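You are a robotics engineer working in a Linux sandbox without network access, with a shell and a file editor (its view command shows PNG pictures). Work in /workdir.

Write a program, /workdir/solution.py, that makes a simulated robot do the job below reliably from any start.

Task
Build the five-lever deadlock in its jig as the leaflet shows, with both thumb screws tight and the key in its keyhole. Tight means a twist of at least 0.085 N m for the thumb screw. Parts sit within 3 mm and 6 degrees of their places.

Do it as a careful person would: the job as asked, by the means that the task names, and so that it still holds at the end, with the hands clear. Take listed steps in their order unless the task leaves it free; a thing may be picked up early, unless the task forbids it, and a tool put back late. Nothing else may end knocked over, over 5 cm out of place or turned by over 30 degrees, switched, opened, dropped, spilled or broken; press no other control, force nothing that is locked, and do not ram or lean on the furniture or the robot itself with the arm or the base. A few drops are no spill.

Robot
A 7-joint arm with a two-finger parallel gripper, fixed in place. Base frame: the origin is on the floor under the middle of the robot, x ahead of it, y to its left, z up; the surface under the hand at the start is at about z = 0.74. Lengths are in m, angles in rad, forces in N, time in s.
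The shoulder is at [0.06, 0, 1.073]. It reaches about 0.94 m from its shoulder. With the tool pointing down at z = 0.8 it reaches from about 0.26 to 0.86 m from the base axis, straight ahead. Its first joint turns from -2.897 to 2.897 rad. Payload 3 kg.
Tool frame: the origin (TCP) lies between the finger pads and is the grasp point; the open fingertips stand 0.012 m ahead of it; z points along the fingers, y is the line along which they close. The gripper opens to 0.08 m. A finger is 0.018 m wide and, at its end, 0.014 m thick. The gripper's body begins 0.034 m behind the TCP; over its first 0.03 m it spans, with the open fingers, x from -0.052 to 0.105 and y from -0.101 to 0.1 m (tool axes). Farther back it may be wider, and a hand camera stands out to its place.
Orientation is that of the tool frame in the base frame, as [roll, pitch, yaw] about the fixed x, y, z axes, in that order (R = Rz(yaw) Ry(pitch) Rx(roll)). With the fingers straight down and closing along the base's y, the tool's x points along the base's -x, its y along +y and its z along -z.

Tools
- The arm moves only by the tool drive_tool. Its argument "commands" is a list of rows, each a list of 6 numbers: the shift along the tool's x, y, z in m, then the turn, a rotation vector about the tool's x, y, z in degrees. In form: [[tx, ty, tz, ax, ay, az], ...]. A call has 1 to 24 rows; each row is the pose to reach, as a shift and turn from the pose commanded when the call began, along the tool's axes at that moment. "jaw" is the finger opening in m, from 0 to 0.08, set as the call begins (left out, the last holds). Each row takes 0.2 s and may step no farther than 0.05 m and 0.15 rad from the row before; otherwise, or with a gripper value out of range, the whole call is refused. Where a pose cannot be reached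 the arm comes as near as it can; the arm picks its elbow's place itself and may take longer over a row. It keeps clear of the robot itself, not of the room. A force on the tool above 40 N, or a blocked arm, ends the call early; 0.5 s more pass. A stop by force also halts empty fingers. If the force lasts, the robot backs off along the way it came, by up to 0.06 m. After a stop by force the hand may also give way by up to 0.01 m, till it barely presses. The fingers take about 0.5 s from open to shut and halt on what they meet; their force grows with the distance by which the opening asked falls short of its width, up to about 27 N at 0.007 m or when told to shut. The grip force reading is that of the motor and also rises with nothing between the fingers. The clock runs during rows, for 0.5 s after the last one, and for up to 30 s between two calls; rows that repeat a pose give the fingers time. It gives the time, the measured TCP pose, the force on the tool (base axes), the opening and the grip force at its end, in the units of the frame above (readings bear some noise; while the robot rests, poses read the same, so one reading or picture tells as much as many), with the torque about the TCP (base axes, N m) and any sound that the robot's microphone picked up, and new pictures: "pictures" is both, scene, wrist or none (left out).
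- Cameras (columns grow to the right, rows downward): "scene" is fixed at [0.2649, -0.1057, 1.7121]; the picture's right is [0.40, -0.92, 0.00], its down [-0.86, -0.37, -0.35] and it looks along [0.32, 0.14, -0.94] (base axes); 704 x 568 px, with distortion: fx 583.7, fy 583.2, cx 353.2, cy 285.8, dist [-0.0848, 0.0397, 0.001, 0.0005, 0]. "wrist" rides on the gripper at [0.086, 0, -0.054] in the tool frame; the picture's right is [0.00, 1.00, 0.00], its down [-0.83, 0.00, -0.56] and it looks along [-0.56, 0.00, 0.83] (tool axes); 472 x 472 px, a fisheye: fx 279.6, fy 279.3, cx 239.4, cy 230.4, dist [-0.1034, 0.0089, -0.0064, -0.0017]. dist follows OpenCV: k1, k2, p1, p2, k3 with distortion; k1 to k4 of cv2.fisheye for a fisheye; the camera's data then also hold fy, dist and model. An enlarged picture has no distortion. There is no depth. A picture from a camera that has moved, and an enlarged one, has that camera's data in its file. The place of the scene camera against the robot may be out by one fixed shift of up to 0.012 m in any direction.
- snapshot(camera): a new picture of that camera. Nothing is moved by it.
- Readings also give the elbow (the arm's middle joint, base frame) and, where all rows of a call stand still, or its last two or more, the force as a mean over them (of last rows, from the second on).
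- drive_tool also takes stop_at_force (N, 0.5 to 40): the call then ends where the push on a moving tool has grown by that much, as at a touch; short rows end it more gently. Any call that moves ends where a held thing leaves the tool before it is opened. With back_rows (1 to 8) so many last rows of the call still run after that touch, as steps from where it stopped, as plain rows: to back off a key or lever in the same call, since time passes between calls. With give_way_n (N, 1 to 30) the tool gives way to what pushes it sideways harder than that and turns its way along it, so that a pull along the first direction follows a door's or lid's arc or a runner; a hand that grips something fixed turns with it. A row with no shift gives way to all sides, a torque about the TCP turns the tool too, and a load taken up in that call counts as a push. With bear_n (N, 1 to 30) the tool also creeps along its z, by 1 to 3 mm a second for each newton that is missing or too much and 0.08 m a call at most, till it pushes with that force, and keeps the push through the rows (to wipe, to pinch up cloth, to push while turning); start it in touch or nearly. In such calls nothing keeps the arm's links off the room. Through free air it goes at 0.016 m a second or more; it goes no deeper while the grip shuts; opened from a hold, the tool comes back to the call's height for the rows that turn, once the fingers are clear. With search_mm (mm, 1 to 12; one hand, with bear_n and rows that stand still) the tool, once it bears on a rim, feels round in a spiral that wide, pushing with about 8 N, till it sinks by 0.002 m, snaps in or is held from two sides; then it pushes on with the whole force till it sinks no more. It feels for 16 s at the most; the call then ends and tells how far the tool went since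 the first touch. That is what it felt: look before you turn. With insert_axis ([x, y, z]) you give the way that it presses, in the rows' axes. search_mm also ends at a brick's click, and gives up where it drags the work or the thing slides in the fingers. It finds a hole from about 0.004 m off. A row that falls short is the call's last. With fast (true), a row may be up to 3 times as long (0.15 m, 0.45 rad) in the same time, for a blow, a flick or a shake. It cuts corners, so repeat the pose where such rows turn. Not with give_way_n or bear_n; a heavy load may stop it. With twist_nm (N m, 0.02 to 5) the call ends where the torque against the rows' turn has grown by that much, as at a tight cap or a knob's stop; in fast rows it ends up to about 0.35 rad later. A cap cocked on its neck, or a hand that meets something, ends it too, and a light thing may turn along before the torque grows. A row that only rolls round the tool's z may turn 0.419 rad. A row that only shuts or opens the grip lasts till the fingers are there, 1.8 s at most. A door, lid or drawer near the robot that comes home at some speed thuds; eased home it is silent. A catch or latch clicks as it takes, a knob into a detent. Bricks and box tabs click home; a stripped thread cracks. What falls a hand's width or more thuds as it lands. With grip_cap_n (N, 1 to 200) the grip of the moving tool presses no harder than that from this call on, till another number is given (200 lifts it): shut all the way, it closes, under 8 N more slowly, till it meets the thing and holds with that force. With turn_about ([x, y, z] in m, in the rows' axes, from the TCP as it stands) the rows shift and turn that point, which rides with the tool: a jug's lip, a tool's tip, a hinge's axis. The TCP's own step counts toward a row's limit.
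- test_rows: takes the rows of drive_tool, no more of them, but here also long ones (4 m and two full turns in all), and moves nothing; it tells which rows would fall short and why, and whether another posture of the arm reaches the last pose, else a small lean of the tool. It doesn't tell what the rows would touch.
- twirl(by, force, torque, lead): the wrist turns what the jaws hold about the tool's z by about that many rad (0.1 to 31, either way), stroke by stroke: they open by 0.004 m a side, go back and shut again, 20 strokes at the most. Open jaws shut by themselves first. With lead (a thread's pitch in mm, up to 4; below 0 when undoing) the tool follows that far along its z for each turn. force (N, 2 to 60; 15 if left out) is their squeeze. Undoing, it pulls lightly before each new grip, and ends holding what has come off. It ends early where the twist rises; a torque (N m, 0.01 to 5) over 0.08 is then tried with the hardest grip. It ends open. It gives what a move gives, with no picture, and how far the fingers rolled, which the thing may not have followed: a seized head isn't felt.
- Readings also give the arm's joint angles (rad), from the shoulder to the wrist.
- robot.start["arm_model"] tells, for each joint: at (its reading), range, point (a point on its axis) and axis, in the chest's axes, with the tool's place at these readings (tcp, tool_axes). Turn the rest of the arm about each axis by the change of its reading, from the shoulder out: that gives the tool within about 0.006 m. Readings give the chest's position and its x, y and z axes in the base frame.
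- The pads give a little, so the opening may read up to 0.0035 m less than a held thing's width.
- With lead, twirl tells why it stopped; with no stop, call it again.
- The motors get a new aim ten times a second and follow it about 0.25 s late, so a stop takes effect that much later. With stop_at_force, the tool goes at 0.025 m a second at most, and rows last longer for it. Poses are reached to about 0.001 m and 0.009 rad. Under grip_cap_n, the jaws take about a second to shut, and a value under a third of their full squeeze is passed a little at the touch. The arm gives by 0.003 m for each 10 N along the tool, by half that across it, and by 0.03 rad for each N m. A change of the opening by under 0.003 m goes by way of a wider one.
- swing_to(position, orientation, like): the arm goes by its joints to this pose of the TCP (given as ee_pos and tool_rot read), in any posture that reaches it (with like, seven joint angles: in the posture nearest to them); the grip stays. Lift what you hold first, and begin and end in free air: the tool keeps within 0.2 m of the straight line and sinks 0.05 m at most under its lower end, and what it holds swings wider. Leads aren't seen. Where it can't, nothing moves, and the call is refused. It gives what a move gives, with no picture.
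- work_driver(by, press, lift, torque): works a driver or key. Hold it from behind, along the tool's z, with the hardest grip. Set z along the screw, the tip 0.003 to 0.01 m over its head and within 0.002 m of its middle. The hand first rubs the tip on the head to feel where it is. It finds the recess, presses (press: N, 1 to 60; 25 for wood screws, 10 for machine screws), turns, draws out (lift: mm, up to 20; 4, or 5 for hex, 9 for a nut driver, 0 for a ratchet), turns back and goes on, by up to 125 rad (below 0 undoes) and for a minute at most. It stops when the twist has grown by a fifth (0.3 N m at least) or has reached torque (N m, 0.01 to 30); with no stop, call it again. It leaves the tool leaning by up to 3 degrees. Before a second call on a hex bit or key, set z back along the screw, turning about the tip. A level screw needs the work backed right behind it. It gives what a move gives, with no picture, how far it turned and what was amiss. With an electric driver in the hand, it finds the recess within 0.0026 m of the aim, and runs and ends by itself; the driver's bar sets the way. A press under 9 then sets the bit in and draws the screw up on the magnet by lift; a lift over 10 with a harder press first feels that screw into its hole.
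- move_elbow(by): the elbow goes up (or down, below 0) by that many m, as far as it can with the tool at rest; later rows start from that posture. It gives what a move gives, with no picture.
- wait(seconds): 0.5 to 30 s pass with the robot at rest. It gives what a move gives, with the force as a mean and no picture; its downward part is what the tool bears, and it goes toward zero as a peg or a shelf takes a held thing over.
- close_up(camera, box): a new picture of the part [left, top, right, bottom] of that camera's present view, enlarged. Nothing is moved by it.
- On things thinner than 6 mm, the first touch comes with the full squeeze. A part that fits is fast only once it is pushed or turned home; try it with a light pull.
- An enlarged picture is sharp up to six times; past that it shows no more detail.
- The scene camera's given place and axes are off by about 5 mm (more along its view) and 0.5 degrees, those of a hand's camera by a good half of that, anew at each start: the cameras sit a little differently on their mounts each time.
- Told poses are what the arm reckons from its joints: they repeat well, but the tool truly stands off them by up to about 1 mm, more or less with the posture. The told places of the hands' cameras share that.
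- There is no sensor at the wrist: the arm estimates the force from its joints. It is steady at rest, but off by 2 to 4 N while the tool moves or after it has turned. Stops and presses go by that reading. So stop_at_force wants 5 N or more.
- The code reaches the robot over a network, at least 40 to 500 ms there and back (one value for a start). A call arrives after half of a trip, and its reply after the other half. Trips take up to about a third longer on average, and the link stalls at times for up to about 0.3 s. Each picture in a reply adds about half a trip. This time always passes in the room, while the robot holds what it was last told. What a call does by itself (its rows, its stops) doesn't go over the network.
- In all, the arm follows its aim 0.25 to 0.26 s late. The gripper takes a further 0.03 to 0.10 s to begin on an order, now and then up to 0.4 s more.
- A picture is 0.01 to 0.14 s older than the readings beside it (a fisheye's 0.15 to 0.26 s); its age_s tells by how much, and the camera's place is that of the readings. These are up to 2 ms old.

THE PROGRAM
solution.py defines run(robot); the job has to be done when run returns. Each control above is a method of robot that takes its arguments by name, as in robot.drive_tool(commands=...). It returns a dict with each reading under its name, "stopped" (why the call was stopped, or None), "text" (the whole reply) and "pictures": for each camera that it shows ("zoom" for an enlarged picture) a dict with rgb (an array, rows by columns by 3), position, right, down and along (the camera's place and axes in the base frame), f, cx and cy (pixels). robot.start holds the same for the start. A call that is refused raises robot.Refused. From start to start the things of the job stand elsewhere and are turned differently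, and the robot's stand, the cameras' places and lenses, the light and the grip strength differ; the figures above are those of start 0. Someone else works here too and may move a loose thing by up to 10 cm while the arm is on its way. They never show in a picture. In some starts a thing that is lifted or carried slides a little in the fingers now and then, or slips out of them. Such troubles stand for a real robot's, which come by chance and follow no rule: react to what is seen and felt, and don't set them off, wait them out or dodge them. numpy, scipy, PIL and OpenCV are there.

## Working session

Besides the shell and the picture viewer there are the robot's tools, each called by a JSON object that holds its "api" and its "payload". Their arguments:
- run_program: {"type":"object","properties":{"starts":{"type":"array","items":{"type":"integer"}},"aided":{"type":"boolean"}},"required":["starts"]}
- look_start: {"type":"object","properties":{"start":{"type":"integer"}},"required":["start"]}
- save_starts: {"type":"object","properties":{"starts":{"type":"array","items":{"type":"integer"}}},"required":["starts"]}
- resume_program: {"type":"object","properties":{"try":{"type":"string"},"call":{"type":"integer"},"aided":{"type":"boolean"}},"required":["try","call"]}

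Start 0 reads:
time: 0.0
ee_pos: [0.4364, 0.2118, 1.0864]
tool_rot: [3.142, 0.0, -3.141]
contact_force: [0.0, 0.0, 0.0]
wrist_torque: [0.0, 0.0, 0.0]
finger_gap: 0.08
grip_force: 0.0
joint angles: [0.494, -0.361, 0.017, 2.412, 0.007, 1.091, 0.508]
elbow: [0.0291, -0.0149, 1.398]
chest position: [0.0, 0.0001, 1.0729]
chest axes: [[1.0, 0.0, 0.0], [0.0, 1.0, 0.0], [0.0, 0.0, 1.0]]
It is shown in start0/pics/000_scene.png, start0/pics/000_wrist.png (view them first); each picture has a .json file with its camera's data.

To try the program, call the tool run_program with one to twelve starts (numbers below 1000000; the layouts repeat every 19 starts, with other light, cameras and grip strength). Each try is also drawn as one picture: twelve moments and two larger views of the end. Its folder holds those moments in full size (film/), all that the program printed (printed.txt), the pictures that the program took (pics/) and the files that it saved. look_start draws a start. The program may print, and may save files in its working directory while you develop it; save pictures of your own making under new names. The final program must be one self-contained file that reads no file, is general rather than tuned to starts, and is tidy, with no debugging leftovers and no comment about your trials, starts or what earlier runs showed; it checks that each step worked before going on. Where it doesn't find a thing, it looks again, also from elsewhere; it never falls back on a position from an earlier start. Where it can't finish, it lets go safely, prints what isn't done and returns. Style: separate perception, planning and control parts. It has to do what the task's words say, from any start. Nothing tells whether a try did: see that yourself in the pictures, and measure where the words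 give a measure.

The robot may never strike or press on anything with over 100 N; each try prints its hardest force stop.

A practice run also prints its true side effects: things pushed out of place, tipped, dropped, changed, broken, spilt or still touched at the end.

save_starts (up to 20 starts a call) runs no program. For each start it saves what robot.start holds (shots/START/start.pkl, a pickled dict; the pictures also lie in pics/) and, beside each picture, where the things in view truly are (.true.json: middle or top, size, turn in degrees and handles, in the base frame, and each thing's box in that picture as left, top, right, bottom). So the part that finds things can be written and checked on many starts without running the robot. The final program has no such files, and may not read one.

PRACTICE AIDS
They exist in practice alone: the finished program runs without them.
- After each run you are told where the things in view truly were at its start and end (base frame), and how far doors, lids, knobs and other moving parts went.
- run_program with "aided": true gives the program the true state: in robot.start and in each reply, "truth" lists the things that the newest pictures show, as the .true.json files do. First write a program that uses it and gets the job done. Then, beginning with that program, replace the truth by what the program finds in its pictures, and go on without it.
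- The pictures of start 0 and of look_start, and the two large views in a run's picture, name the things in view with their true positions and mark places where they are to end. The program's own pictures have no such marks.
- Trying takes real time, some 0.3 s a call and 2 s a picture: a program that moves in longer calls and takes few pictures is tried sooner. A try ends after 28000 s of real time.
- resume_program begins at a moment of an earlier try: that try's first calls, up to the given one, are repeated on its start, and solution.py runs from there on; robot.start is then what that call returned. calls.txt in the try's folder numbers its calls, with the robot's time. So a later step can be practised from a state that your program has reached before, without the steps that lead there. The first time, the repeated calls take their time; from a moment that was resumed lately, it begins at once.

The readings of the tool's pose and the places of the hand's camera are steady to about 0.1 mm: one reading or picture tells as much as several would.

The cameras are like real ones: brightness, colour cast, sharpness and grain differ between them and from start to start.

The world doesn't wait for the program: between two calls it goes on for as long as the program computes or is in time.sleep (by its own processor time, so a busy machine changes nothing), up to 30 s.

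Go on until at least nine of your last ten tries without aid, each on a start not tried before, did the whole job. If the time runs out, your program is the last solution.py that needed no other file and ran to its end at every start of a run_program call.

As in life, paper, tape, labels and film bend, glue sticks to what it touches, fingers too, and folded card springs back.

```bash
cd /workdir && ls -laR . | head -50 && cat start0/pics/*.json; nproc; free -g; python3 -V; pip list 2>/dev/null
```

```text
.:
total 16
drwxr-xr-x  4 agent agent 4096 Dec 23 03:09 .
drwxr-xr-x 22 root  root  4096 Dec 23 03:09 ..
drwxr-xr-x  2 agent agent 4096 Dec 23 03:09 pics
drwxr-xr-x  3 agent agent 4096 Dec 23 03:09 start0

./pics:
total 8
drwxr-xr-x 2 agent agent 4096 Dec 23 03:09 .
drwxr-xr-x 4 agent agent 4096 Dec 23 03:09 ..

./start0:
total 12
drwxr-xr-x 3 agent agent 4096 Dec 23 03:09 .
drwxr-xr-x 4 agent agent 4096 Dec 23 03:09 ..
drwxr-xr-x 2 agent agent 4096 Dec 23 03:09 pics

./start0/pics:
total 872
drwxr-xr-x 2 agent agent   4096 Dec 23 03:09 .
drwxr-xr-x 3 agent agent   4096 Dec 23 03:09 ..
-rw-r--r-- 1 agent agent    276 Jan  1  1970 000_scene.json
-rw-r--r-- 1 agent agent 562335 Jan  1  1970 000_scene.png
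-rw-r--r-- 1 agent agent    272 Jan  1  1970 000_wrist.json
-rw-r--r-- 1 agent agent 309910 Jan  1  1970 000_wrist.png
{"position": [0.2649, -0.1057, 1.7121], "right": [0.3973, -0.9177, 0.0], "down": [-0.8611, -0.3728, -0.3457], "along": [0.3172, 0.1373, -0.9383], "f": 583.7, "cx": 353.2, "cy": 285.8, "fy": 583.2, "dist": [-0.0848, 0.0397, 0.001, 0.0005, 0], "model": "radial", "age_s": 0.054}{"position": [0.3495, 0.2129, 1.1408], "right": [0.0022, 1.0, 0.0007], "down": [0.8272, -0.0022, 0.562], "along": [0.562, -0.0006, -0.8272], "f": 279.6, "cx": 239.4, "cy": 230.4, "fy": 279.3, "dist": [-0.1034, 0.0089, -0.0064, -0.0017], "model": "fisheye", "age_s": 0.194}2
               total        used        free      shared  buff/cache   available
Mem:               3           0           3           0           0           3
Swap:              0           0           0
Python 3.13.15
```

View /workdir/start0/pics/000_scene.png

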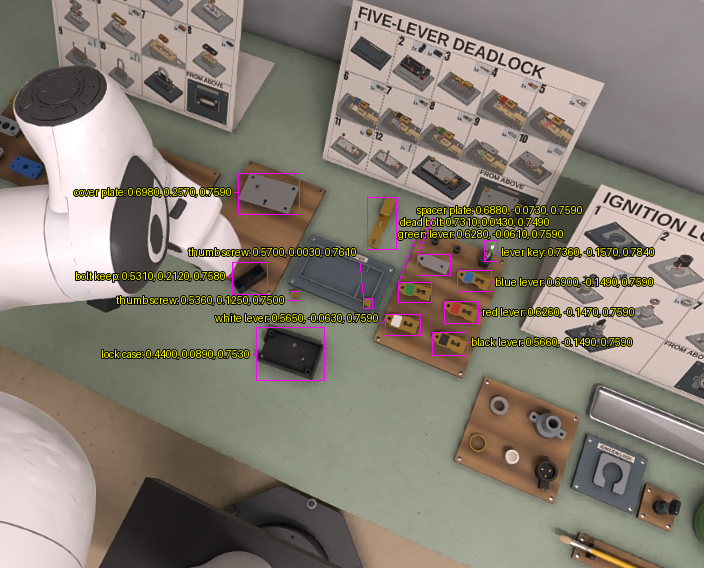

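View /workdir/start0/pics/000_wrist.png

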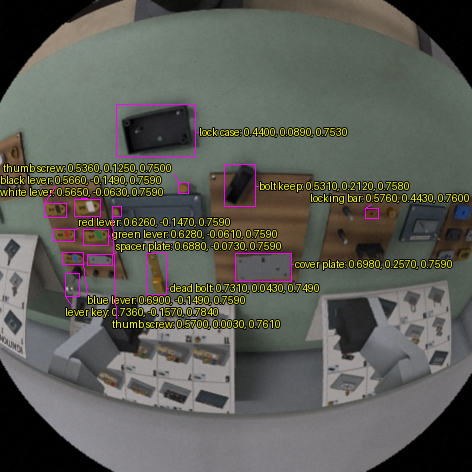

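{"api": "save_starts", "payload": {"starts": [0,1,2,3,4,5,6,7,8,9,10,11,12,13,14,15,16,17,18]}}

```text
shots/0: start.pkl, pics/000_scene.true.json, pics/000_wrist.true.json
shots/1: start.pkl, pics/000_scene.true.json, pics/000_wrist.true.json
shots/2: start.pkl, pics/000_scene.true.json, pics/000_wrist.true.json
shots/3: start.pkl, pics/000_scene.true.json, pics/000_wrist.true.json
shots/4: start.pkl, pics/000_scene.true.json, pics/000_wrist.true.json
shots/5: start.pkl, pics/000_scene.true.json, pics/000_wrist.true.json
shots/6: start.pkl, pics/000_scene.true.json, pics/000_wrist.true.json
shots/7: start.pkl, pics/000_scene.true.json, pics/000_wrist.true.json
shots/8: start.pkl, pics/000_scene.true.json, pics/000_wrist.true.json
shots/9: start.pkl, pics/000_scene.true.json, pics/000_wrist.true.json
shots/10: start.pkl, pics/000_scene.true.json, pics/000_wrist.true.json
shots/11: start.pkl, pics/000_scene.true.json, pics/000_wrist.true.json
shots/12: start.pkl, pics/000_scene.true.json, pics/000_wrist.true.json
shots/13: start.pkl, pics/000_scene.true.json, pics/000_wrist.true.json
shots/14: start.pkl, pics/000_scene.true.json, pics/000_wrist.true.json
shots/15: start.pkl, pics/000_scene.true.json, pics/000_wrist.true.json
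shots/16: start.pkl, pics/000_scene.true.json, pics/000_wrist.true.json
shots/17: start.pkl, pics/000_scene.true.json, pics/000_wrist.true.json
shots/18: start.pkl, pics/000_scene.true.json, pics/000_wrist.true.json
```

```bash
cd /workdir && python3 -c "
import pickle,numpy as np
s=pickle.load(open('shots/0/start.pkl','rb'))
for k,v in s.items():
    if k=='pictures':
        for c,p in v.items(): print(c,{a:(b if a!='rgb' else b.shape) for a,b in p.items()})
    else: print(k,v)
import json
for i in range(19):
    s=pickle.load(open(f'shots/{i}/start.pkl','rb'))
    print(i,s['ee_pos'],s['tool_rot'],{a:b for a,b in s['pictures']['scene'].items() if a in('position','along','f')}, s['pictures']['scene']['rgb'].shape, s['pictures']['wrist']['rgb'].shape, s['pictures']['wrist']['f'],[v for k,v in s.items() if 'chest' in k])
"
python3 -c "
import cv2,numpy as np
for g in range(0,19,6):
    ims=[cv2.resize(cv2.imread(f'/workdir/shots/{i}/pics/000_scene.png'),(704,568)) for i in range(g,min(g+6,19))]
    while len(ims)<6: ims.append(ims[0]*0)
    cv2.imwrite(f'/workdir/pics/m{g}.png',np.vstack([np.hstack(ims[:3]),np.hstack(ims[3:])]))
"
```

```text
stopped None
text time: 0.0
ee_pos: [0.4364, 0.2118, 1.0864]
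tool_rot: [3.142, 0.0, -3.141]
contact_force: [0.0, 0.0, 0.0]
wrist_torque: [0.0, 0.0, 0.0]
finger_gap: 0.08
grip_force: 0.0
joint angles: [0.494, -0.361, 0.017, 2.412, 0.007, 1.091, 0.508]
elbow: [0.0291, -0.0149, 1.398]
chest position: [0.0, 0.0001, 1.0729]
chest axes: [[1.0, 0.0, 0.0], [0.0, 1.0, 0.0], [0.0, 0.0, 1.0]]
time 0.0
ee_pos [0.4364, 0.2118, 1.0864]
tool_rot [3.142, 0.0, -3.141]
contact_force [0.0, 0.0, 0.0]
wrist_torque [0.0, 0.0, 0.0]
finger_gap 0.08
grip_force 0.0
joint angles [0.494, -0.361, 0.017, 2.412, 0.007, 1.091, 0.508]
elbow [0.0291, -0.0149, 1.398]
chest position [0.0, 0.0001, 1.0729]
chest axes [[1.0, 0.0, 0.0], [0.0, 1.0, 0.0], [0.0, 0.0, 1.0]]
scene {'position': array([ 0.2649, -0.1057,  1.7121]), 'right': array([ 0.3973, -0.9177,  0.    ]), 'down': array([-0.8611, -0.3728, -0.3457]), 'along': array([ 0.3172,  0.1373, -0.9383]), 'f': 583.7, 'cx': 353.2, 'cy': 285.8, 'fy': 583.2, 'dist': array([-0.0848,  0.0397,  0.001 ,  0.0005,  0.    ]), 'model': 'radial', 'age_s': 0.054, 'rgb': (568, 704, 3)}
wrist {'position': array([0.3495, 0.2129, 1.1408]), 'right': array([2.2e-03, 1.0e+00, 7.0e-04]), 'down': array([ 0.8272, -0.0022,  0.562 ]), 'along': array([ 5.620e-01, -6.000e-04, -8.272e-01]), 'f': 279.6, 'cx': 239.4, 'cy': 230.4, 'fy': 279.3, 'dist': array([-0.1034,  0.0089, -0.0064, -0.0017]), 'model': 'fisheye', 'age_s': 0.194, 'rgb': (472, 472, 3)}
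arm_model {'at': [0.4941, -0.36181, 0.01745, 2.41274, 0.00681, 1.09066, 0.50737], 'range': [[-2.86234, 2.86234], [-1.72788, 1.72788], [-2.86234, 2.86234], [0.10472, 3.03687], [-2.86234, 2.86234], [-0.57596, 3.12414], [-3.64774, 2.07694]], 'point': [[0.06, 0.0, 0.0], [0.06, 0.0, 0.0], [-0.0385, -0.053, 0.2955], [0.0288, -0.0152, 0.3247], [0.3595, 0.1692, 0.2205], [0.3595, 0.1692, 0.2205], [0.4364, 0.212, 0.1135]], 'axis': [[0.0, 0.0, 1.0], [-0.4742, 0.8804, 0.0], [-0.3116, -0.1678, 0.9353], [-0.4884, 0.8726, -0.0062], [0.7753, 0.4307, -0.4619], [-0.4857, 0.8741, -0.0001], [0.0001, -0.0001, -1.0]], 'slides': [False, False, False, False, False, False, False], 'tcp': [0.4364, 0.2119, 0.0135], 'tool_axes': [[-1.0, 0.0003, -0.0001], [0.0003, 1.0, -0.0001], [0.0001, -0.0001, -1.0]]}
0 [0.4364, 0.2118, 1.0864] [3.142, 0.0, -3.141] {'position': array([ 0.2649, -0.1057,  1.7121]), 'along': array([ 0.3172,  0.1373, -0.9383]), 'f': 583.7} (568, 704, 3) (472, 472, 3) 279.6 [[0.0, 0.0001, 1.0729], [[1.0, 0.0, 0.0], [0.0, 1.0, 0.0], [0.0, 0.0, 1.0]]]
1 [0.4382, 0.1947, 1.0481] [-3.138, 0.0, -3.14] {'position': array([0.3315, 0.2257, 1.7455]), 'along': array([-0.094 ,  0.3809, -0.9198]), 'f': 600.8} (568, 704, 3) (472, 472, 3) 279.6 [[0.0, -0.0001, 1.0729], [[1.0, 0.0004, 0.0], [-0.0004, 1.0, 0.0], [0.0, 0.0, 1.0]]]
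2 [0.3184, 0.4608, 1.0749] [-3.142, 0.0, -3.142] {'position': array([0.1051, 0.6622, 1.6721]), 'along': array([ 0.3231, -0.0628, -0.9443]), 'f': 538.6} (568, 704, 3) (472, 472, 3) 279.6 [[-0.0, 0.0001, 1.073], [[1.0, 0.0, 0.0], [0.0, 1.0, 0.0], [0.0, 0.0, 1.0]]]
3 [0.3717, -0.3714, 0.9795] [-3.141, 0.0, 3.141] {'position': array([0.2733, 0.565 , 1.3218]), 'along': array([ 0.3455, -0.7455, -0.57  ]), 'f': 628.1} (568, 704, 3) (472, 472, 3) 279.6 [[0.0001, 0.0001, 1.073], [[1.0, 0.0, 0.0], [0.0, 1.0, 0.0], [0.0, 0.0, 1.0]]]
4 [0.0625, 0.527, 1.0744] [-3.142, 0.0, 3.141] {'position': array([0.1943, 0.2113, 1.685 ]), 'along': array([ 0.1722,  0.3524, -0.9199]), 'f': 600.1} (568, 704, 3) (472, 472, 3) 279.6 [[0.0001, 0.0, 1.0731], [[1.0, 0.0004, 0.0], [-0.0004, 1.0, 0.0], [0.0, 0.0, 1.0]]]
5 [0.3644, 0.3078, 1.0426] [3.142, 0.0, 3.141] {'position': array([0.2935, 0.0351, 1.6635]), 'along': array([ 0.3085,  0.0781, -0.948 ]), 'f': 582.6} (568, 704, 3) (472, 472, 3) 279.6 [[-0.0002, 0.0, 1.0732], [[1.0, -0.0002, 0.0], [0.0002, 1.0, 0.0], [0.0, 0.0, 1.0]]]
6 [0.4602, -0.1534, 1.0375] [3.141, 0.0, -3.14] {'position': array([0.322 , 0.1028, 1.6837]), 'along': array([ 0.2549,  0.1443, -0.9561]), 'f': 636.1} (568, 704, 3) (472, 472, 3) 279.6 [[0.0001, -0.0001, 1.0732], [[1.0, 0.0, 0.0], [0.0, 1.0, 0.0], [0.0, 0.0, 1.0]]]
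7 [0.4058, 0.3553, 1.0474] [3.141, 0.0, 3.141] {'position': array([ 0.2435, -0.1006,  1.7118]), 'along': array([ 0.3126,  0.1365, -0.94  ]), 'f': 594.7} (568, 704, 3) (472, 472, 3) 279.6 [[0.0001, -0.0001, 1.073], [[1.0, -0.0002, 0.0], [0.0002, 1.0, 0.0], [0.0, 0.0, 1.0]]]
8 [0.3747, 0.2928, 1.0349] [-3.142, 0.002, 3.141] {'position': array([0.0147, 0.6575, 1.674 ]), 'along': array([ 0.3818, -0.0715, -0.9215]), 'f': 589.8} (568, 704, 3) (472, 472, 3) 279.6 [[0.0001, 0.0, 1.0731], [[1.0, 0.0004, 0.0], [-0.0004, 1.0, 0.0], [0.0, 0.0, 1.0]]]
9 [0.3008, 0.3398, 0.9951] [3.14, 0.0, 3.14] {'position': array([-0.2176,  0.7051,  1.34  ]), 'along': array([ 0.7933, -0.2716, -0.545 ]), 'f': 595.9} (568, 704, 3) (472, 472, 3) 279.6 [[-0.0001, -0.0001, 1.0729], [[1.0, 0.0004, 0.0], [-0.0004, 1.0, 0.0], [0.0, 0.0, 1.0]]]
10 [0.4115, 0.0019, 1.0159] [3.141, 0.0, 3.142] {'position': array([0.4279, 0.1293, 1.7302]), 'along': array([ 0.146 , -0.1219, -0.9817]), 'f': 573.3} (568, 704, 3) (472, 472, 3) 279.6 [[-0.0001, -0.0, 1.0729], [[1.0, 0.0, 0.0], [0.0, 1.0, 0.0], [0.0, 0.0, 1.0]]]
11 [0.3457, 0.4403, 1.0623] [-3.142, 0.0, 3.141] {'position': array([0.5076, 0.2493, 1.6787]), 'along': array([-0.0167,  0.2961, -0.955 ]), 'f': 500.9} (568, 704, 3) (472, 472, 3) 279.6 [[-0.0001, -0.0, 1.0728], [[1.0, 0.0, 0.0], [0.0, 1.0, 0.0], [0.0, 0.0, 1.0]]]
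12 [0.0341, -0.4283, 1.0657] [-3.141, 0.0, 3.141] {'position': array([ 0.2679, -0.2896,  1.7377]), 'along': array([ 0.2028, -0.0523, -0.9778]), 'f': 591.5} (568, 704, 3) (472, 472, 3) 279.6 [[0.0002, -0.0001, 1.0729], [[1.0, 0.0002, 0.0], [-0.0002, 1.0, 0.0], [0.0, 0.0, 1.0]]]
13 [0.4609, -0.1289, 1.0607] [-3.141, 0.0, 3.14] {'position': array([0.386 , 0.3337, 1.6636]), 'along': array([ 0.2117, -0.3061, -0.9281]), 'f': 595.4} (568, 704, 3) (472, 472, 3) 279.6 [[-0.0, 0.0001, 1.0731], [[1.0, -0.0002, 0.0], [0.0002, 1.0, 0.0], [0.0, 0.0, 1.0]]]
14 [0.4293, 0.1781, 1.0395] [3.142, -0.002, -3.14] {'position': array([0.3881, 0.2896, 1.7262]), 'along': array([ 0.1192,  0.1574, -0.9803]), 'f': 631.3} (568, 704, 3) (472, 472, 3) 279.6 [[-0.0, -0.0001, 1.0731], [[1.0, 0.0004, 0.0], [-0.0004, 1.0, 0.0], [0.0, 0.0, 1.0]]]
15 [0.5277, 0.0514, 1.0363] [3.142, 0.0, -3.14] {'position': array([0.3892, 0.2348, 1.7444]), 'along': array([ 0.0365,  0.1855, -0.982 ]), 'f': 498.6} (568, 704, 3) (472, 472, 3) 279.6 [[-0.0002, -0.0001, 1.0731], [[1.0, 0.0004, 0.0], [-0.0004, 1.0, 0.0], [0.0, 0.0, 1.0]]]
16 [0.4065, 0.3851, 1.0244] [-3.141, 0.0, 3.142] {'position': array([-0.1365,  0.6411,  1.4874]), 'along': array([ 0.652 , -0.1981, -0.7319]), 'f': 610.7} (568, 704, 3) (472, 472, 3) 279.6 [[-0.0001, 0.0001, 1.073], [[1.0, 0.0, 0.0], [0.0, 1.0, 0.0], [0.0, 0.0, 1.0]]]
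17 [0.2541, 0.4224, 1.0606] [3.141, 0.0, 3.141] {'position': array([0.2908, 0.1517, 1.6679]), 'along': array([ 0.2072,  0.3213, -0.924 ]), 'f': 582.6} (568, 704, 3) (472, 472, 3) 279.6 [[0.0001, 0.0001, 1.0731], [[1.0, 0.0004, 0.0], [-0.0004, 1.0, 0.0], [0.0, 0.0, 1.0]]]
18 [0.4551, 0.0667, 1.0806] [3.141, 0.0, -3.142] {'position': array([ 0.3109, -0.2561,  1.6826]), 'along': array([ 0.2516,  0.2759, -0.9277]), 'f': 550.9} (568, 704, 3) (472, 472, 3) 279.6 [[0.0002, 0.0001, 1.0731], [[1.0, -0.0002, 0.0], [0.0002, 1.0, 0.0], [0.0, 0.0, 1.0]]]
```

View /workdir/pics/m0.png

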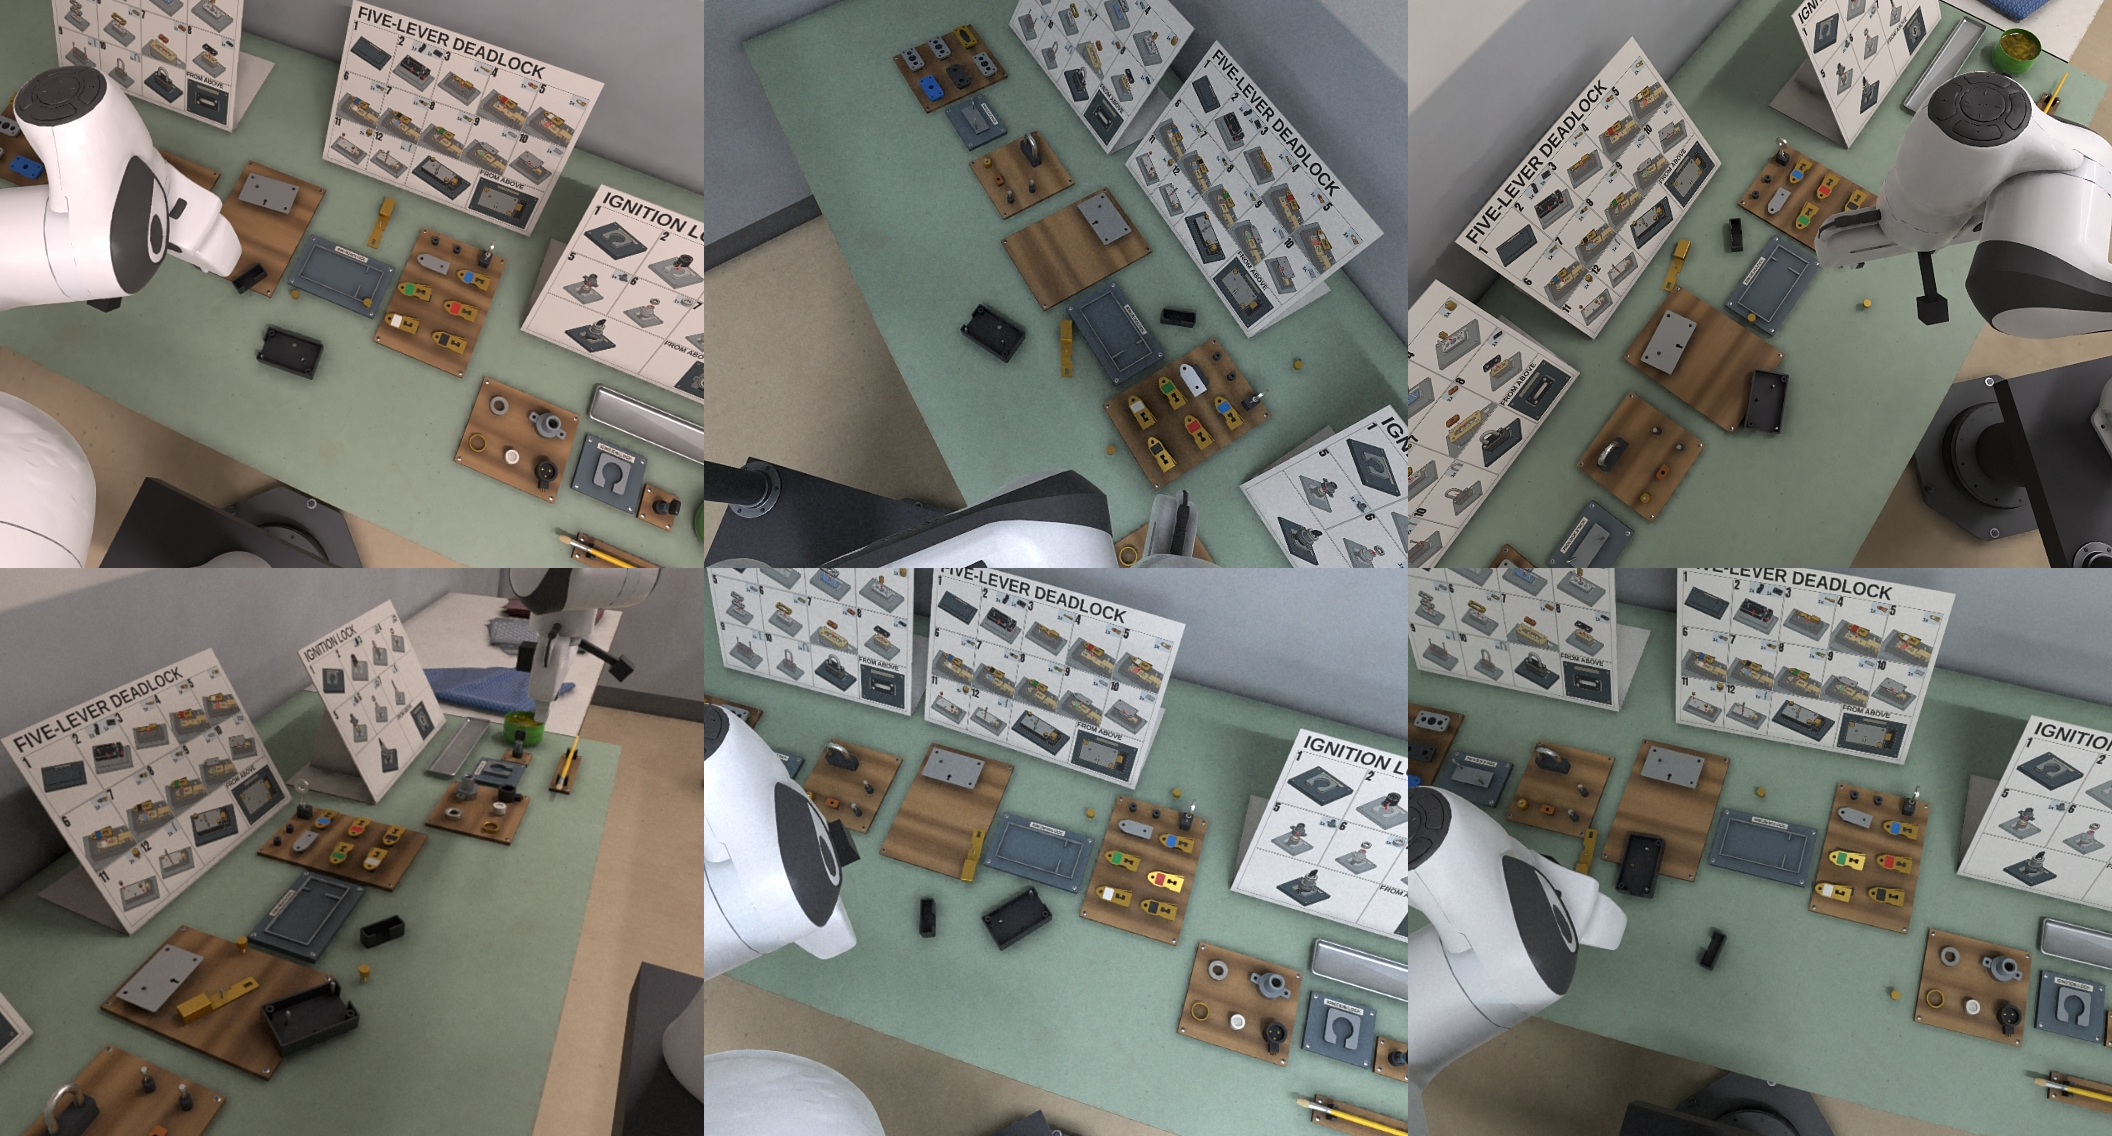

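View /workdir/pics/m6.png

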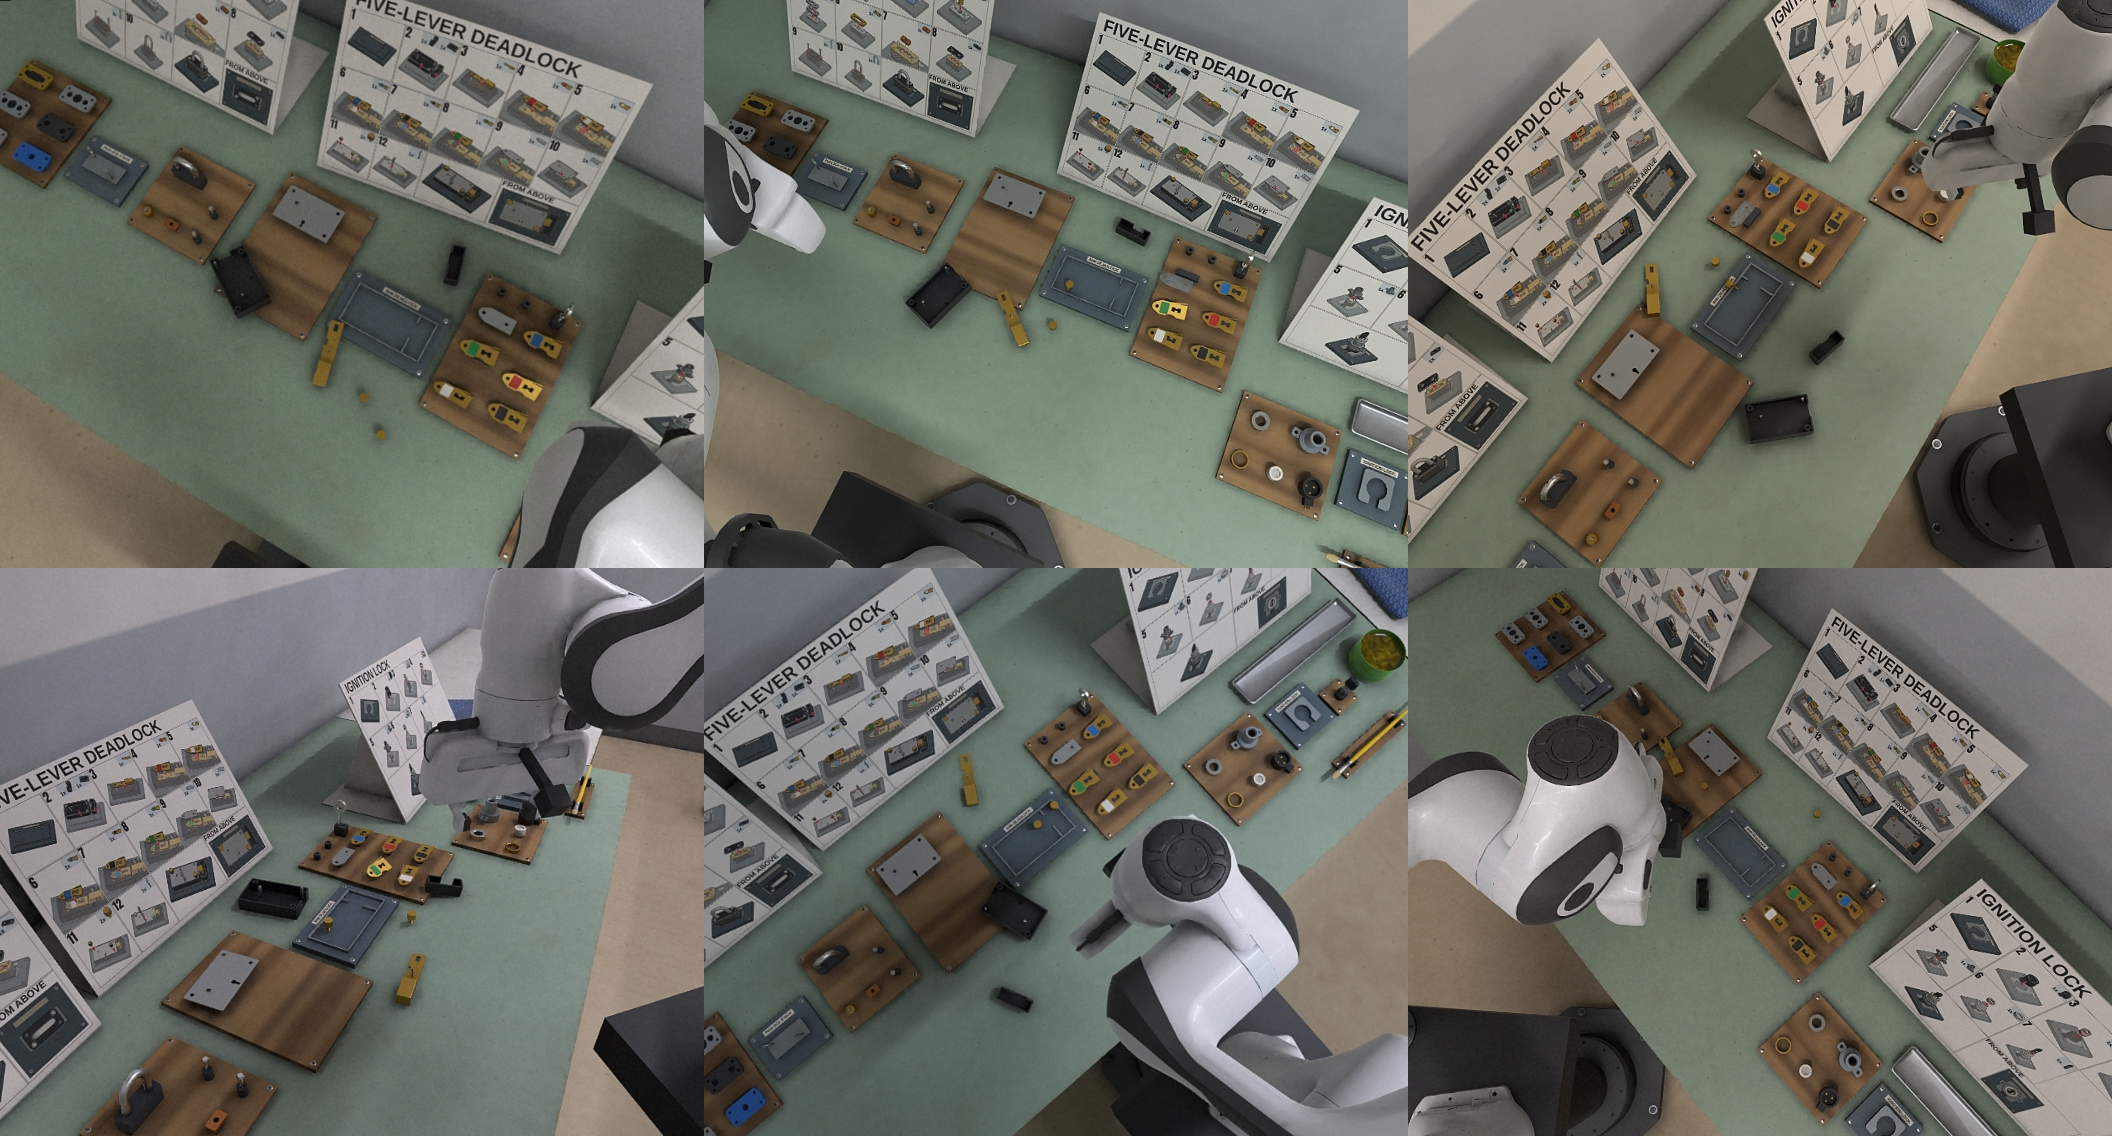

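View /workdir/pics/m12.png

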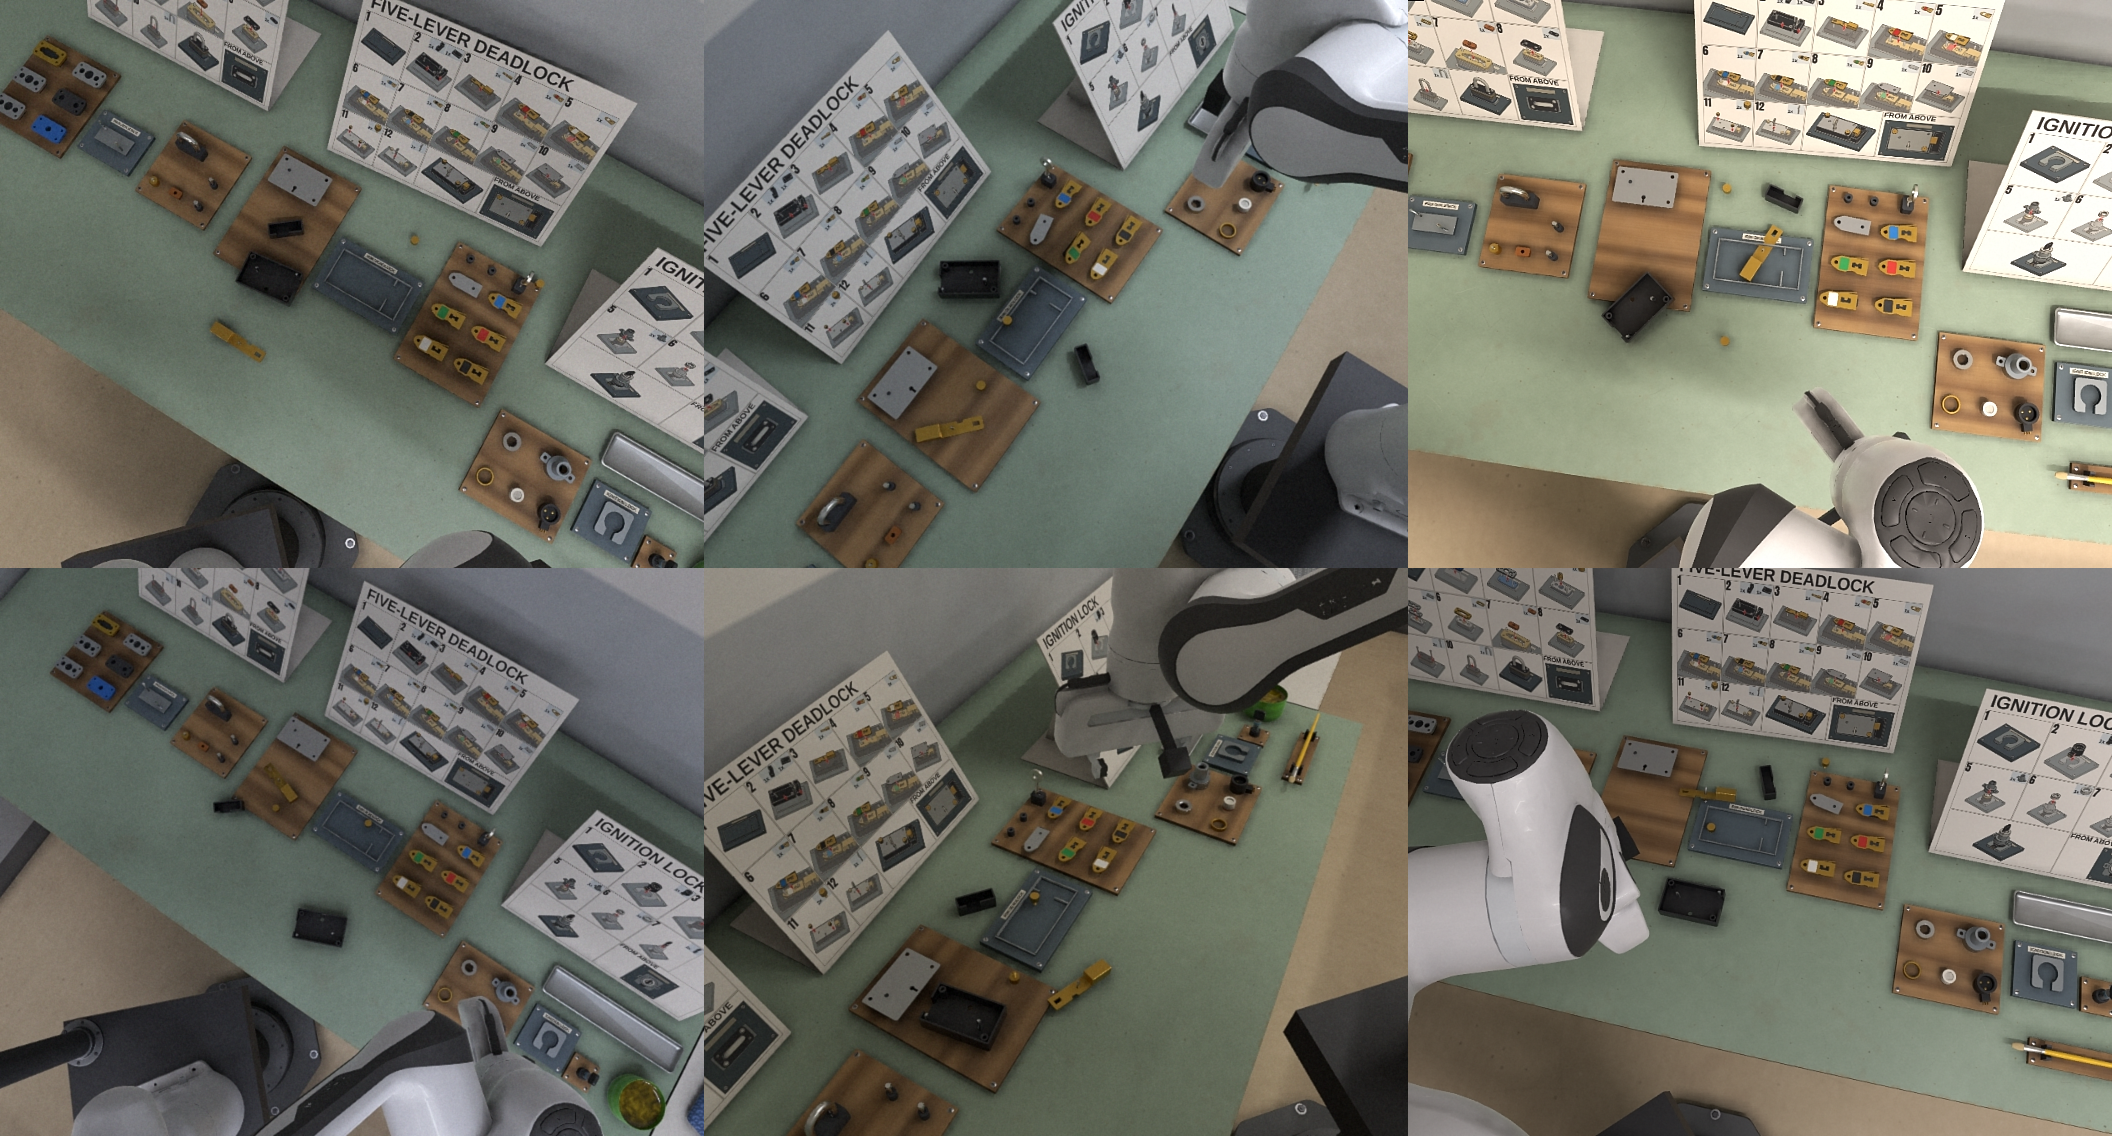

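```bash
cd /workdir && python3 -c "
import json
names=['lock case','bolt keep','dead bolt','thumb screw','cover plate','lever key','red lever','white lever','blue lever','black lever','green lever','spacer plate']
for i in range(19):
    T={}
    for c in ('scene','wrist'):
        for t in json.load(open(f'shots/{i}/pics/000_{c}.true.json'))['things']:
            T[(t['name'],tuple(t['centre']))]=t
    print(i,' | '.join(f\"{t['name'][:6]} {t['centre'][0]*1000:.0f},{t['centre'][1]*1000:.0f},{t['foot_top_z'][0]*1000-740:.0f} y{t['yaw']:.0f}\"+(f\" T{t['tilt']}\" if t['tilt'] else '') for n in names for k,t in T.items() if k[0]==n))
"
```

```text
0 lock c 440,89,0 y95 | bolt k 531,212,8 y61 | dead b 731,43,0 y2 | thumb  536,125,0 y-53 | thumb  570,3,10 y55 | cover  698,257,18 y-85 | lever  736,-157,8 y-90 | red le 626,-147,18 y-89 | white  565,-63,18 y-86 | blue l 690,-149,18 y-90 | black  566,-149,18 y-90 | green  628,-61,18 y-82 | spacer 688,-73,18 y-90
1 lock c 139,525,0 y161 | bolt k 448,635,0 y96 | dead b 270,532,0 y105 | thumb  382,379,0 y-51 | thumb  666,599,0 y24 | cover  277,795,18 y-45 | lever  596,516,8 y-45 | red le 514,445,18 y-45 | white  417,454,18 y-46 | blue l 558,489,18 y-45 | black  462,396,8 y-45 T39 | green  460,499,18 y-45 | spacer 490,530,8 y-46 T25
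2 lock c 210,638,0 y159 T7 | bolt k 524,632,0 y83 | dead b 487,752,0 y-30 | thumb  355,635,10 y-3 | thumb  343,428,0 y-145 | cover  344,785,18 y-36 | lever  667,515,8 y-45 | red le 585,445,18 y-45 | white  487,455,18 y-45 | blue l 629,489,18 y-45 | black  541,401,18 y-45 | green  531,499,18 y-45 | spacer 572,542,18 y-43
3 lock c 512,144,0 y-125 T8 | bolt k 495,-34,0 y-37 | dead b 626,161,8 y62 | thumb  485,50,0 y-50 | thumb  646,77,8 y77 | cover  708,166,18 y-90 | lever  736,-257,8 y-90 | red le 628,-249,18 y-90 | white  568,-174,18 y-89 | blue l 690,-249,18 y-90 | black  566,-249,18 y-90 | green  622,-167,18 y-87 | spacer 688,-173,18 y-90
4 lock c 259,492,0 y6 | bolt k 130,559,0 y157 | dead b 242,625,8 y-126 | thumb  454,603,0 y136 | thumb  609,569,0 y-132 | cover  277,795,18 y-45 | lever  596,516,8 y-45 | red le 506,439,8 y-45 T39 | white  416,455,18 y-45 | blue l 558,489,18 y-45 | black  470,401,18 y-45 | green  460,503,18 y-48 | spacer 508,542,18 y-46
5 lock c 520,305,8 y-176 | bolt k 415,153,0 y-99 | dead b 514,403,0 y-173 T5 | thumb  697,145,0 y-173 | thumb  416,-140,0 y84 | cover  707,307,18 y-91 | lever  736,-107,8 y-90 | red le 628,-99,18 y-90 | white  557,-11,8 y-90 T42 | blue l 690,-99,18 y-90 | black  570,-96,18 y-88 | green  617,-22,8 y-90 T34 | spacer 692,-19,18 y-97
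6 lock c 500,396,8 y57 | bolt k 688,121,0 y-76 | dead b 470,223,0 y-167 T7 | thumb  402,97,0 y142 | thumb  437,144,0 y-44 | cover  649,362,18 y-90 | lever  686,-57,8 y-90 | red le 568,-48,8 y-90 T38 | white  508,36,8 y-90 T45 | blue l 640,-49,18 y-90 | black  516,-49,18 y-90 | green  582,29,18 y-85 | spacer 638,27,18 y-90
7 lock c 482,205,0 y-21 T5 | bolt k 729,-57,0 y173 | dead b 496,73,0 y-133 T7 | thumb  585,7,10 y-13 | thumb  511,5,0 y-52 | cover  708,166,18 y-90 | lever  736,-257,8 y-90 | red le 628,-249,18 y-90 | white  566,-173,18 y-90 | blue l 690,-249,18 y-90 | black  566,-249,18 y-90 | green  618,-164,7 y-83 T33 | spacer 670,-158,8 y-90
8 lock c 183,599,0 y-91 | bolt k 282,500,0 y-150 | dead b 436,765,0 y177 T6 | thumb  414,632,7 y135 T90 | thumb  463,653,0 y-18 | cover  311,821,18 y-46 | lever  631,551,8 y-45 | red le 549,480,18 y-45 | white  447,493,18 y-45 | blue l 593,524,18 y-45 | black  503,435,18 y-46 | green  496,534,18 y-45 | spacer 549,595,8 y-47
9 lock c 540,574,0 y-124 | bolt k 480,299,0 y161 T10 | dead b 312,429,0 y143 | thumb  424,382,0 y178 | thumb  437,513,10 y54 | cover  375,681,18 y-39 | lever  702,410,8 y-45 | red le 620,339,18 y-45 | white  522,349,18 y-41 | blue l 664,383,18 y-45 | black  576,295,18 y-45 | green  559,388,8 y-56 T29 | spacer 609,435,18 y-45
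10 lock c 528,126,8 y19 | bolt k 413,220,0 y116 | dead b 766,39,0 y151 | thumb  616,0,10 y-72 | thumb  624,-44,10 y-58 | cover  708,216,18 y-90 | lever  736,-207,8 y-90 | red le 624,-193,18 y-95 | white  566,-125,18 y-90 | blue l 690,-199,18 y-90 | black  566,-199,18 y-90 | green  625,-110,18 y-92 | spacer 688,-123,18 y-90
11 lock c 294,615,8 y151 | bolt k 385,458,0 y-175 | dead b 292,748,8 y-61 | thumb  371,676,8 y13 | thumb  600,633,0 y46 | cover  383,759,18 y-45 | lever  702,480,8 y-45 | red le 616,407,18 y-49 | white  524,421,18 y-46 | blue l 664,453,18 y-45 | black  576,366,18 y-45 | green  566,463,18 y-45 | spacer 613,507,18 y-46
12 lock c 528,-221,8 y-129 | bolt k 606,-267,8 y-7 | dead b 438,-143,0 y43 | thumb  401,-661,8 y-144 | thumb  530,-478,0 y101 | cover  689,-312,18 y-135 | lever  410,-631,8 y-135 | red le 339,-549,18 y-135 | white  349,-452,18 y-135 | blue l 385,-594,18 y-136 | black  295,-506,18 y-135 | green  393,-496,18 y-135 | spacer 435,-538,18 y-135
13 lock c 732,119,0 y36 | bolt k 493,128,0 y55 | dead b 605,329,8 y48 | thumb  604,251,8 y-87 | thumb  633,145,10 y-59 | cover  708,316,18 y-90 | lever  736,-107,8 y-90 | red le 628,-99,18 y-90 | white  566,-23,18 y-90 | blue l 690,-99,18 y-90 | black  566,-99,18 y-90 | green  618,-24,8 y-90 T38 | spacer 686,-18,18 y-78
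14 lock c 331,535,0 y-174 T8 | bolt k 621,538,0 y-152 | dead b 536,488,8 y-160 T2 | thumb  557,606,0 y-71 | thumb  406,411,0 y-53 | cover  454,689,18 y-45 | lever  773,410,8 y-45 | red le 691,339,18 y-45 | white  586,356,18 y-46 | blue l 730,381,18 y-43 | black  647,295,18 y-45 | green  635,389,18 y-49 | spacer 678,436,18 y-50
15 lock c 338,298,0 y158 | bolt k 199,579,0 y83 T11 | dead b 312,610,8 y-64 | thumb  295,553,8 y-76 | thumb  473,485,10 y86 | cover  377,696,18 y-45 | lever  702,410,8 y-45 | red le 620,339,18 y-45 | white  522,349,18 y-45 | blue l 664,383,18 y-45 | black  576,295,18 y-45 | green  566,393,18 y-45 | spacer 601,440,18 y-48
16 lock c 275,652,8 y53 | bolt k 466,597,0 y4 | dead b 282,488,0 y-67 T5 | thumb  316,573,8 y78 T180 | thumb  437,511,10 y-19 | cover  348,724,18 y-45 | lever  667,445,8 y-45 | red le 585,374,18 y-45 | white  487,384,18 y-45 | blue l 629,418,18 y-45 | black  541,330,18 y-45 | green  524,428,18 y-52 | spacer 562,476,18 y-45
17 lock c 350,446,0 y-45 | bolt k 577,567,0 y157 | dead b 475,606,0 y-38 T32 | thumb  443,538,10 y-66 | thumb  687,543,0 y6 | cover  418,724,18 y-45 | lever  737,445,8 y-45 | red le 655,374,18 y-45 | white  558,384,18 y-45 | blue l 699,418,18 y-45 | black  608,328,18 y-43 | green  602,428,18 y-45 | spacer 638,474,18 y-58
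18 lock c 476,14,0 y-37 | bolt k 450,-86,0 y-8 | dead b 670,-71,8 y28 T2 | thumb  583,50,10 y-180 | thumb  654,76,8 y151 | cover  698,163,18 y-88 | lever  736,-257,8 y-90 | red le 628,-249,18 y-90 | white  563,-174,18 y-87 | blue l 690,-249,18 y-90 | black  566,-249,18 y-90 | green  625,-165,18 y-75 | spacer 685,-170,18 y-94
```

```bash
cd /workdir && cat > solution.py <<'EOF'
import numpy as np, cv2
def run(robot):
    print([m for m in dir(robot) if not m.startswith('_')])
    import json
    print(json.dumps(robot.start.get('truth'),default=str))
    for box in ([330,20,470,120],[440,50,590,170],[320,85,470,200],[430,120,580,230],[280,215,400,325],[370,220,510,380],[240,310,340,390],[225,160,330,230],[350,190,420,255],[220,250,310,310]):
        r=robot.close_up(camera='scene',box=box)
        print(r['text'], {k:(v if k!='rgb' else v.shape) for k,v in r['pictures']['zoom'].items()})
    r=robot.close_up(camera='wrist',box=[110,90,200,170])
    print(r['text'], {k:(v if k!='rgb' else v.shape) for k,v in r['pictures']['zoom'].items()})
    r=robot.close_up(camera='wrist',box=[40,40,430,430])
    print(r['text'], {k:(v if k!='rgb' else v.shape) for k,v in r['pictures']['zoom'].items()})
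EOF
```

```text
(no output)
```

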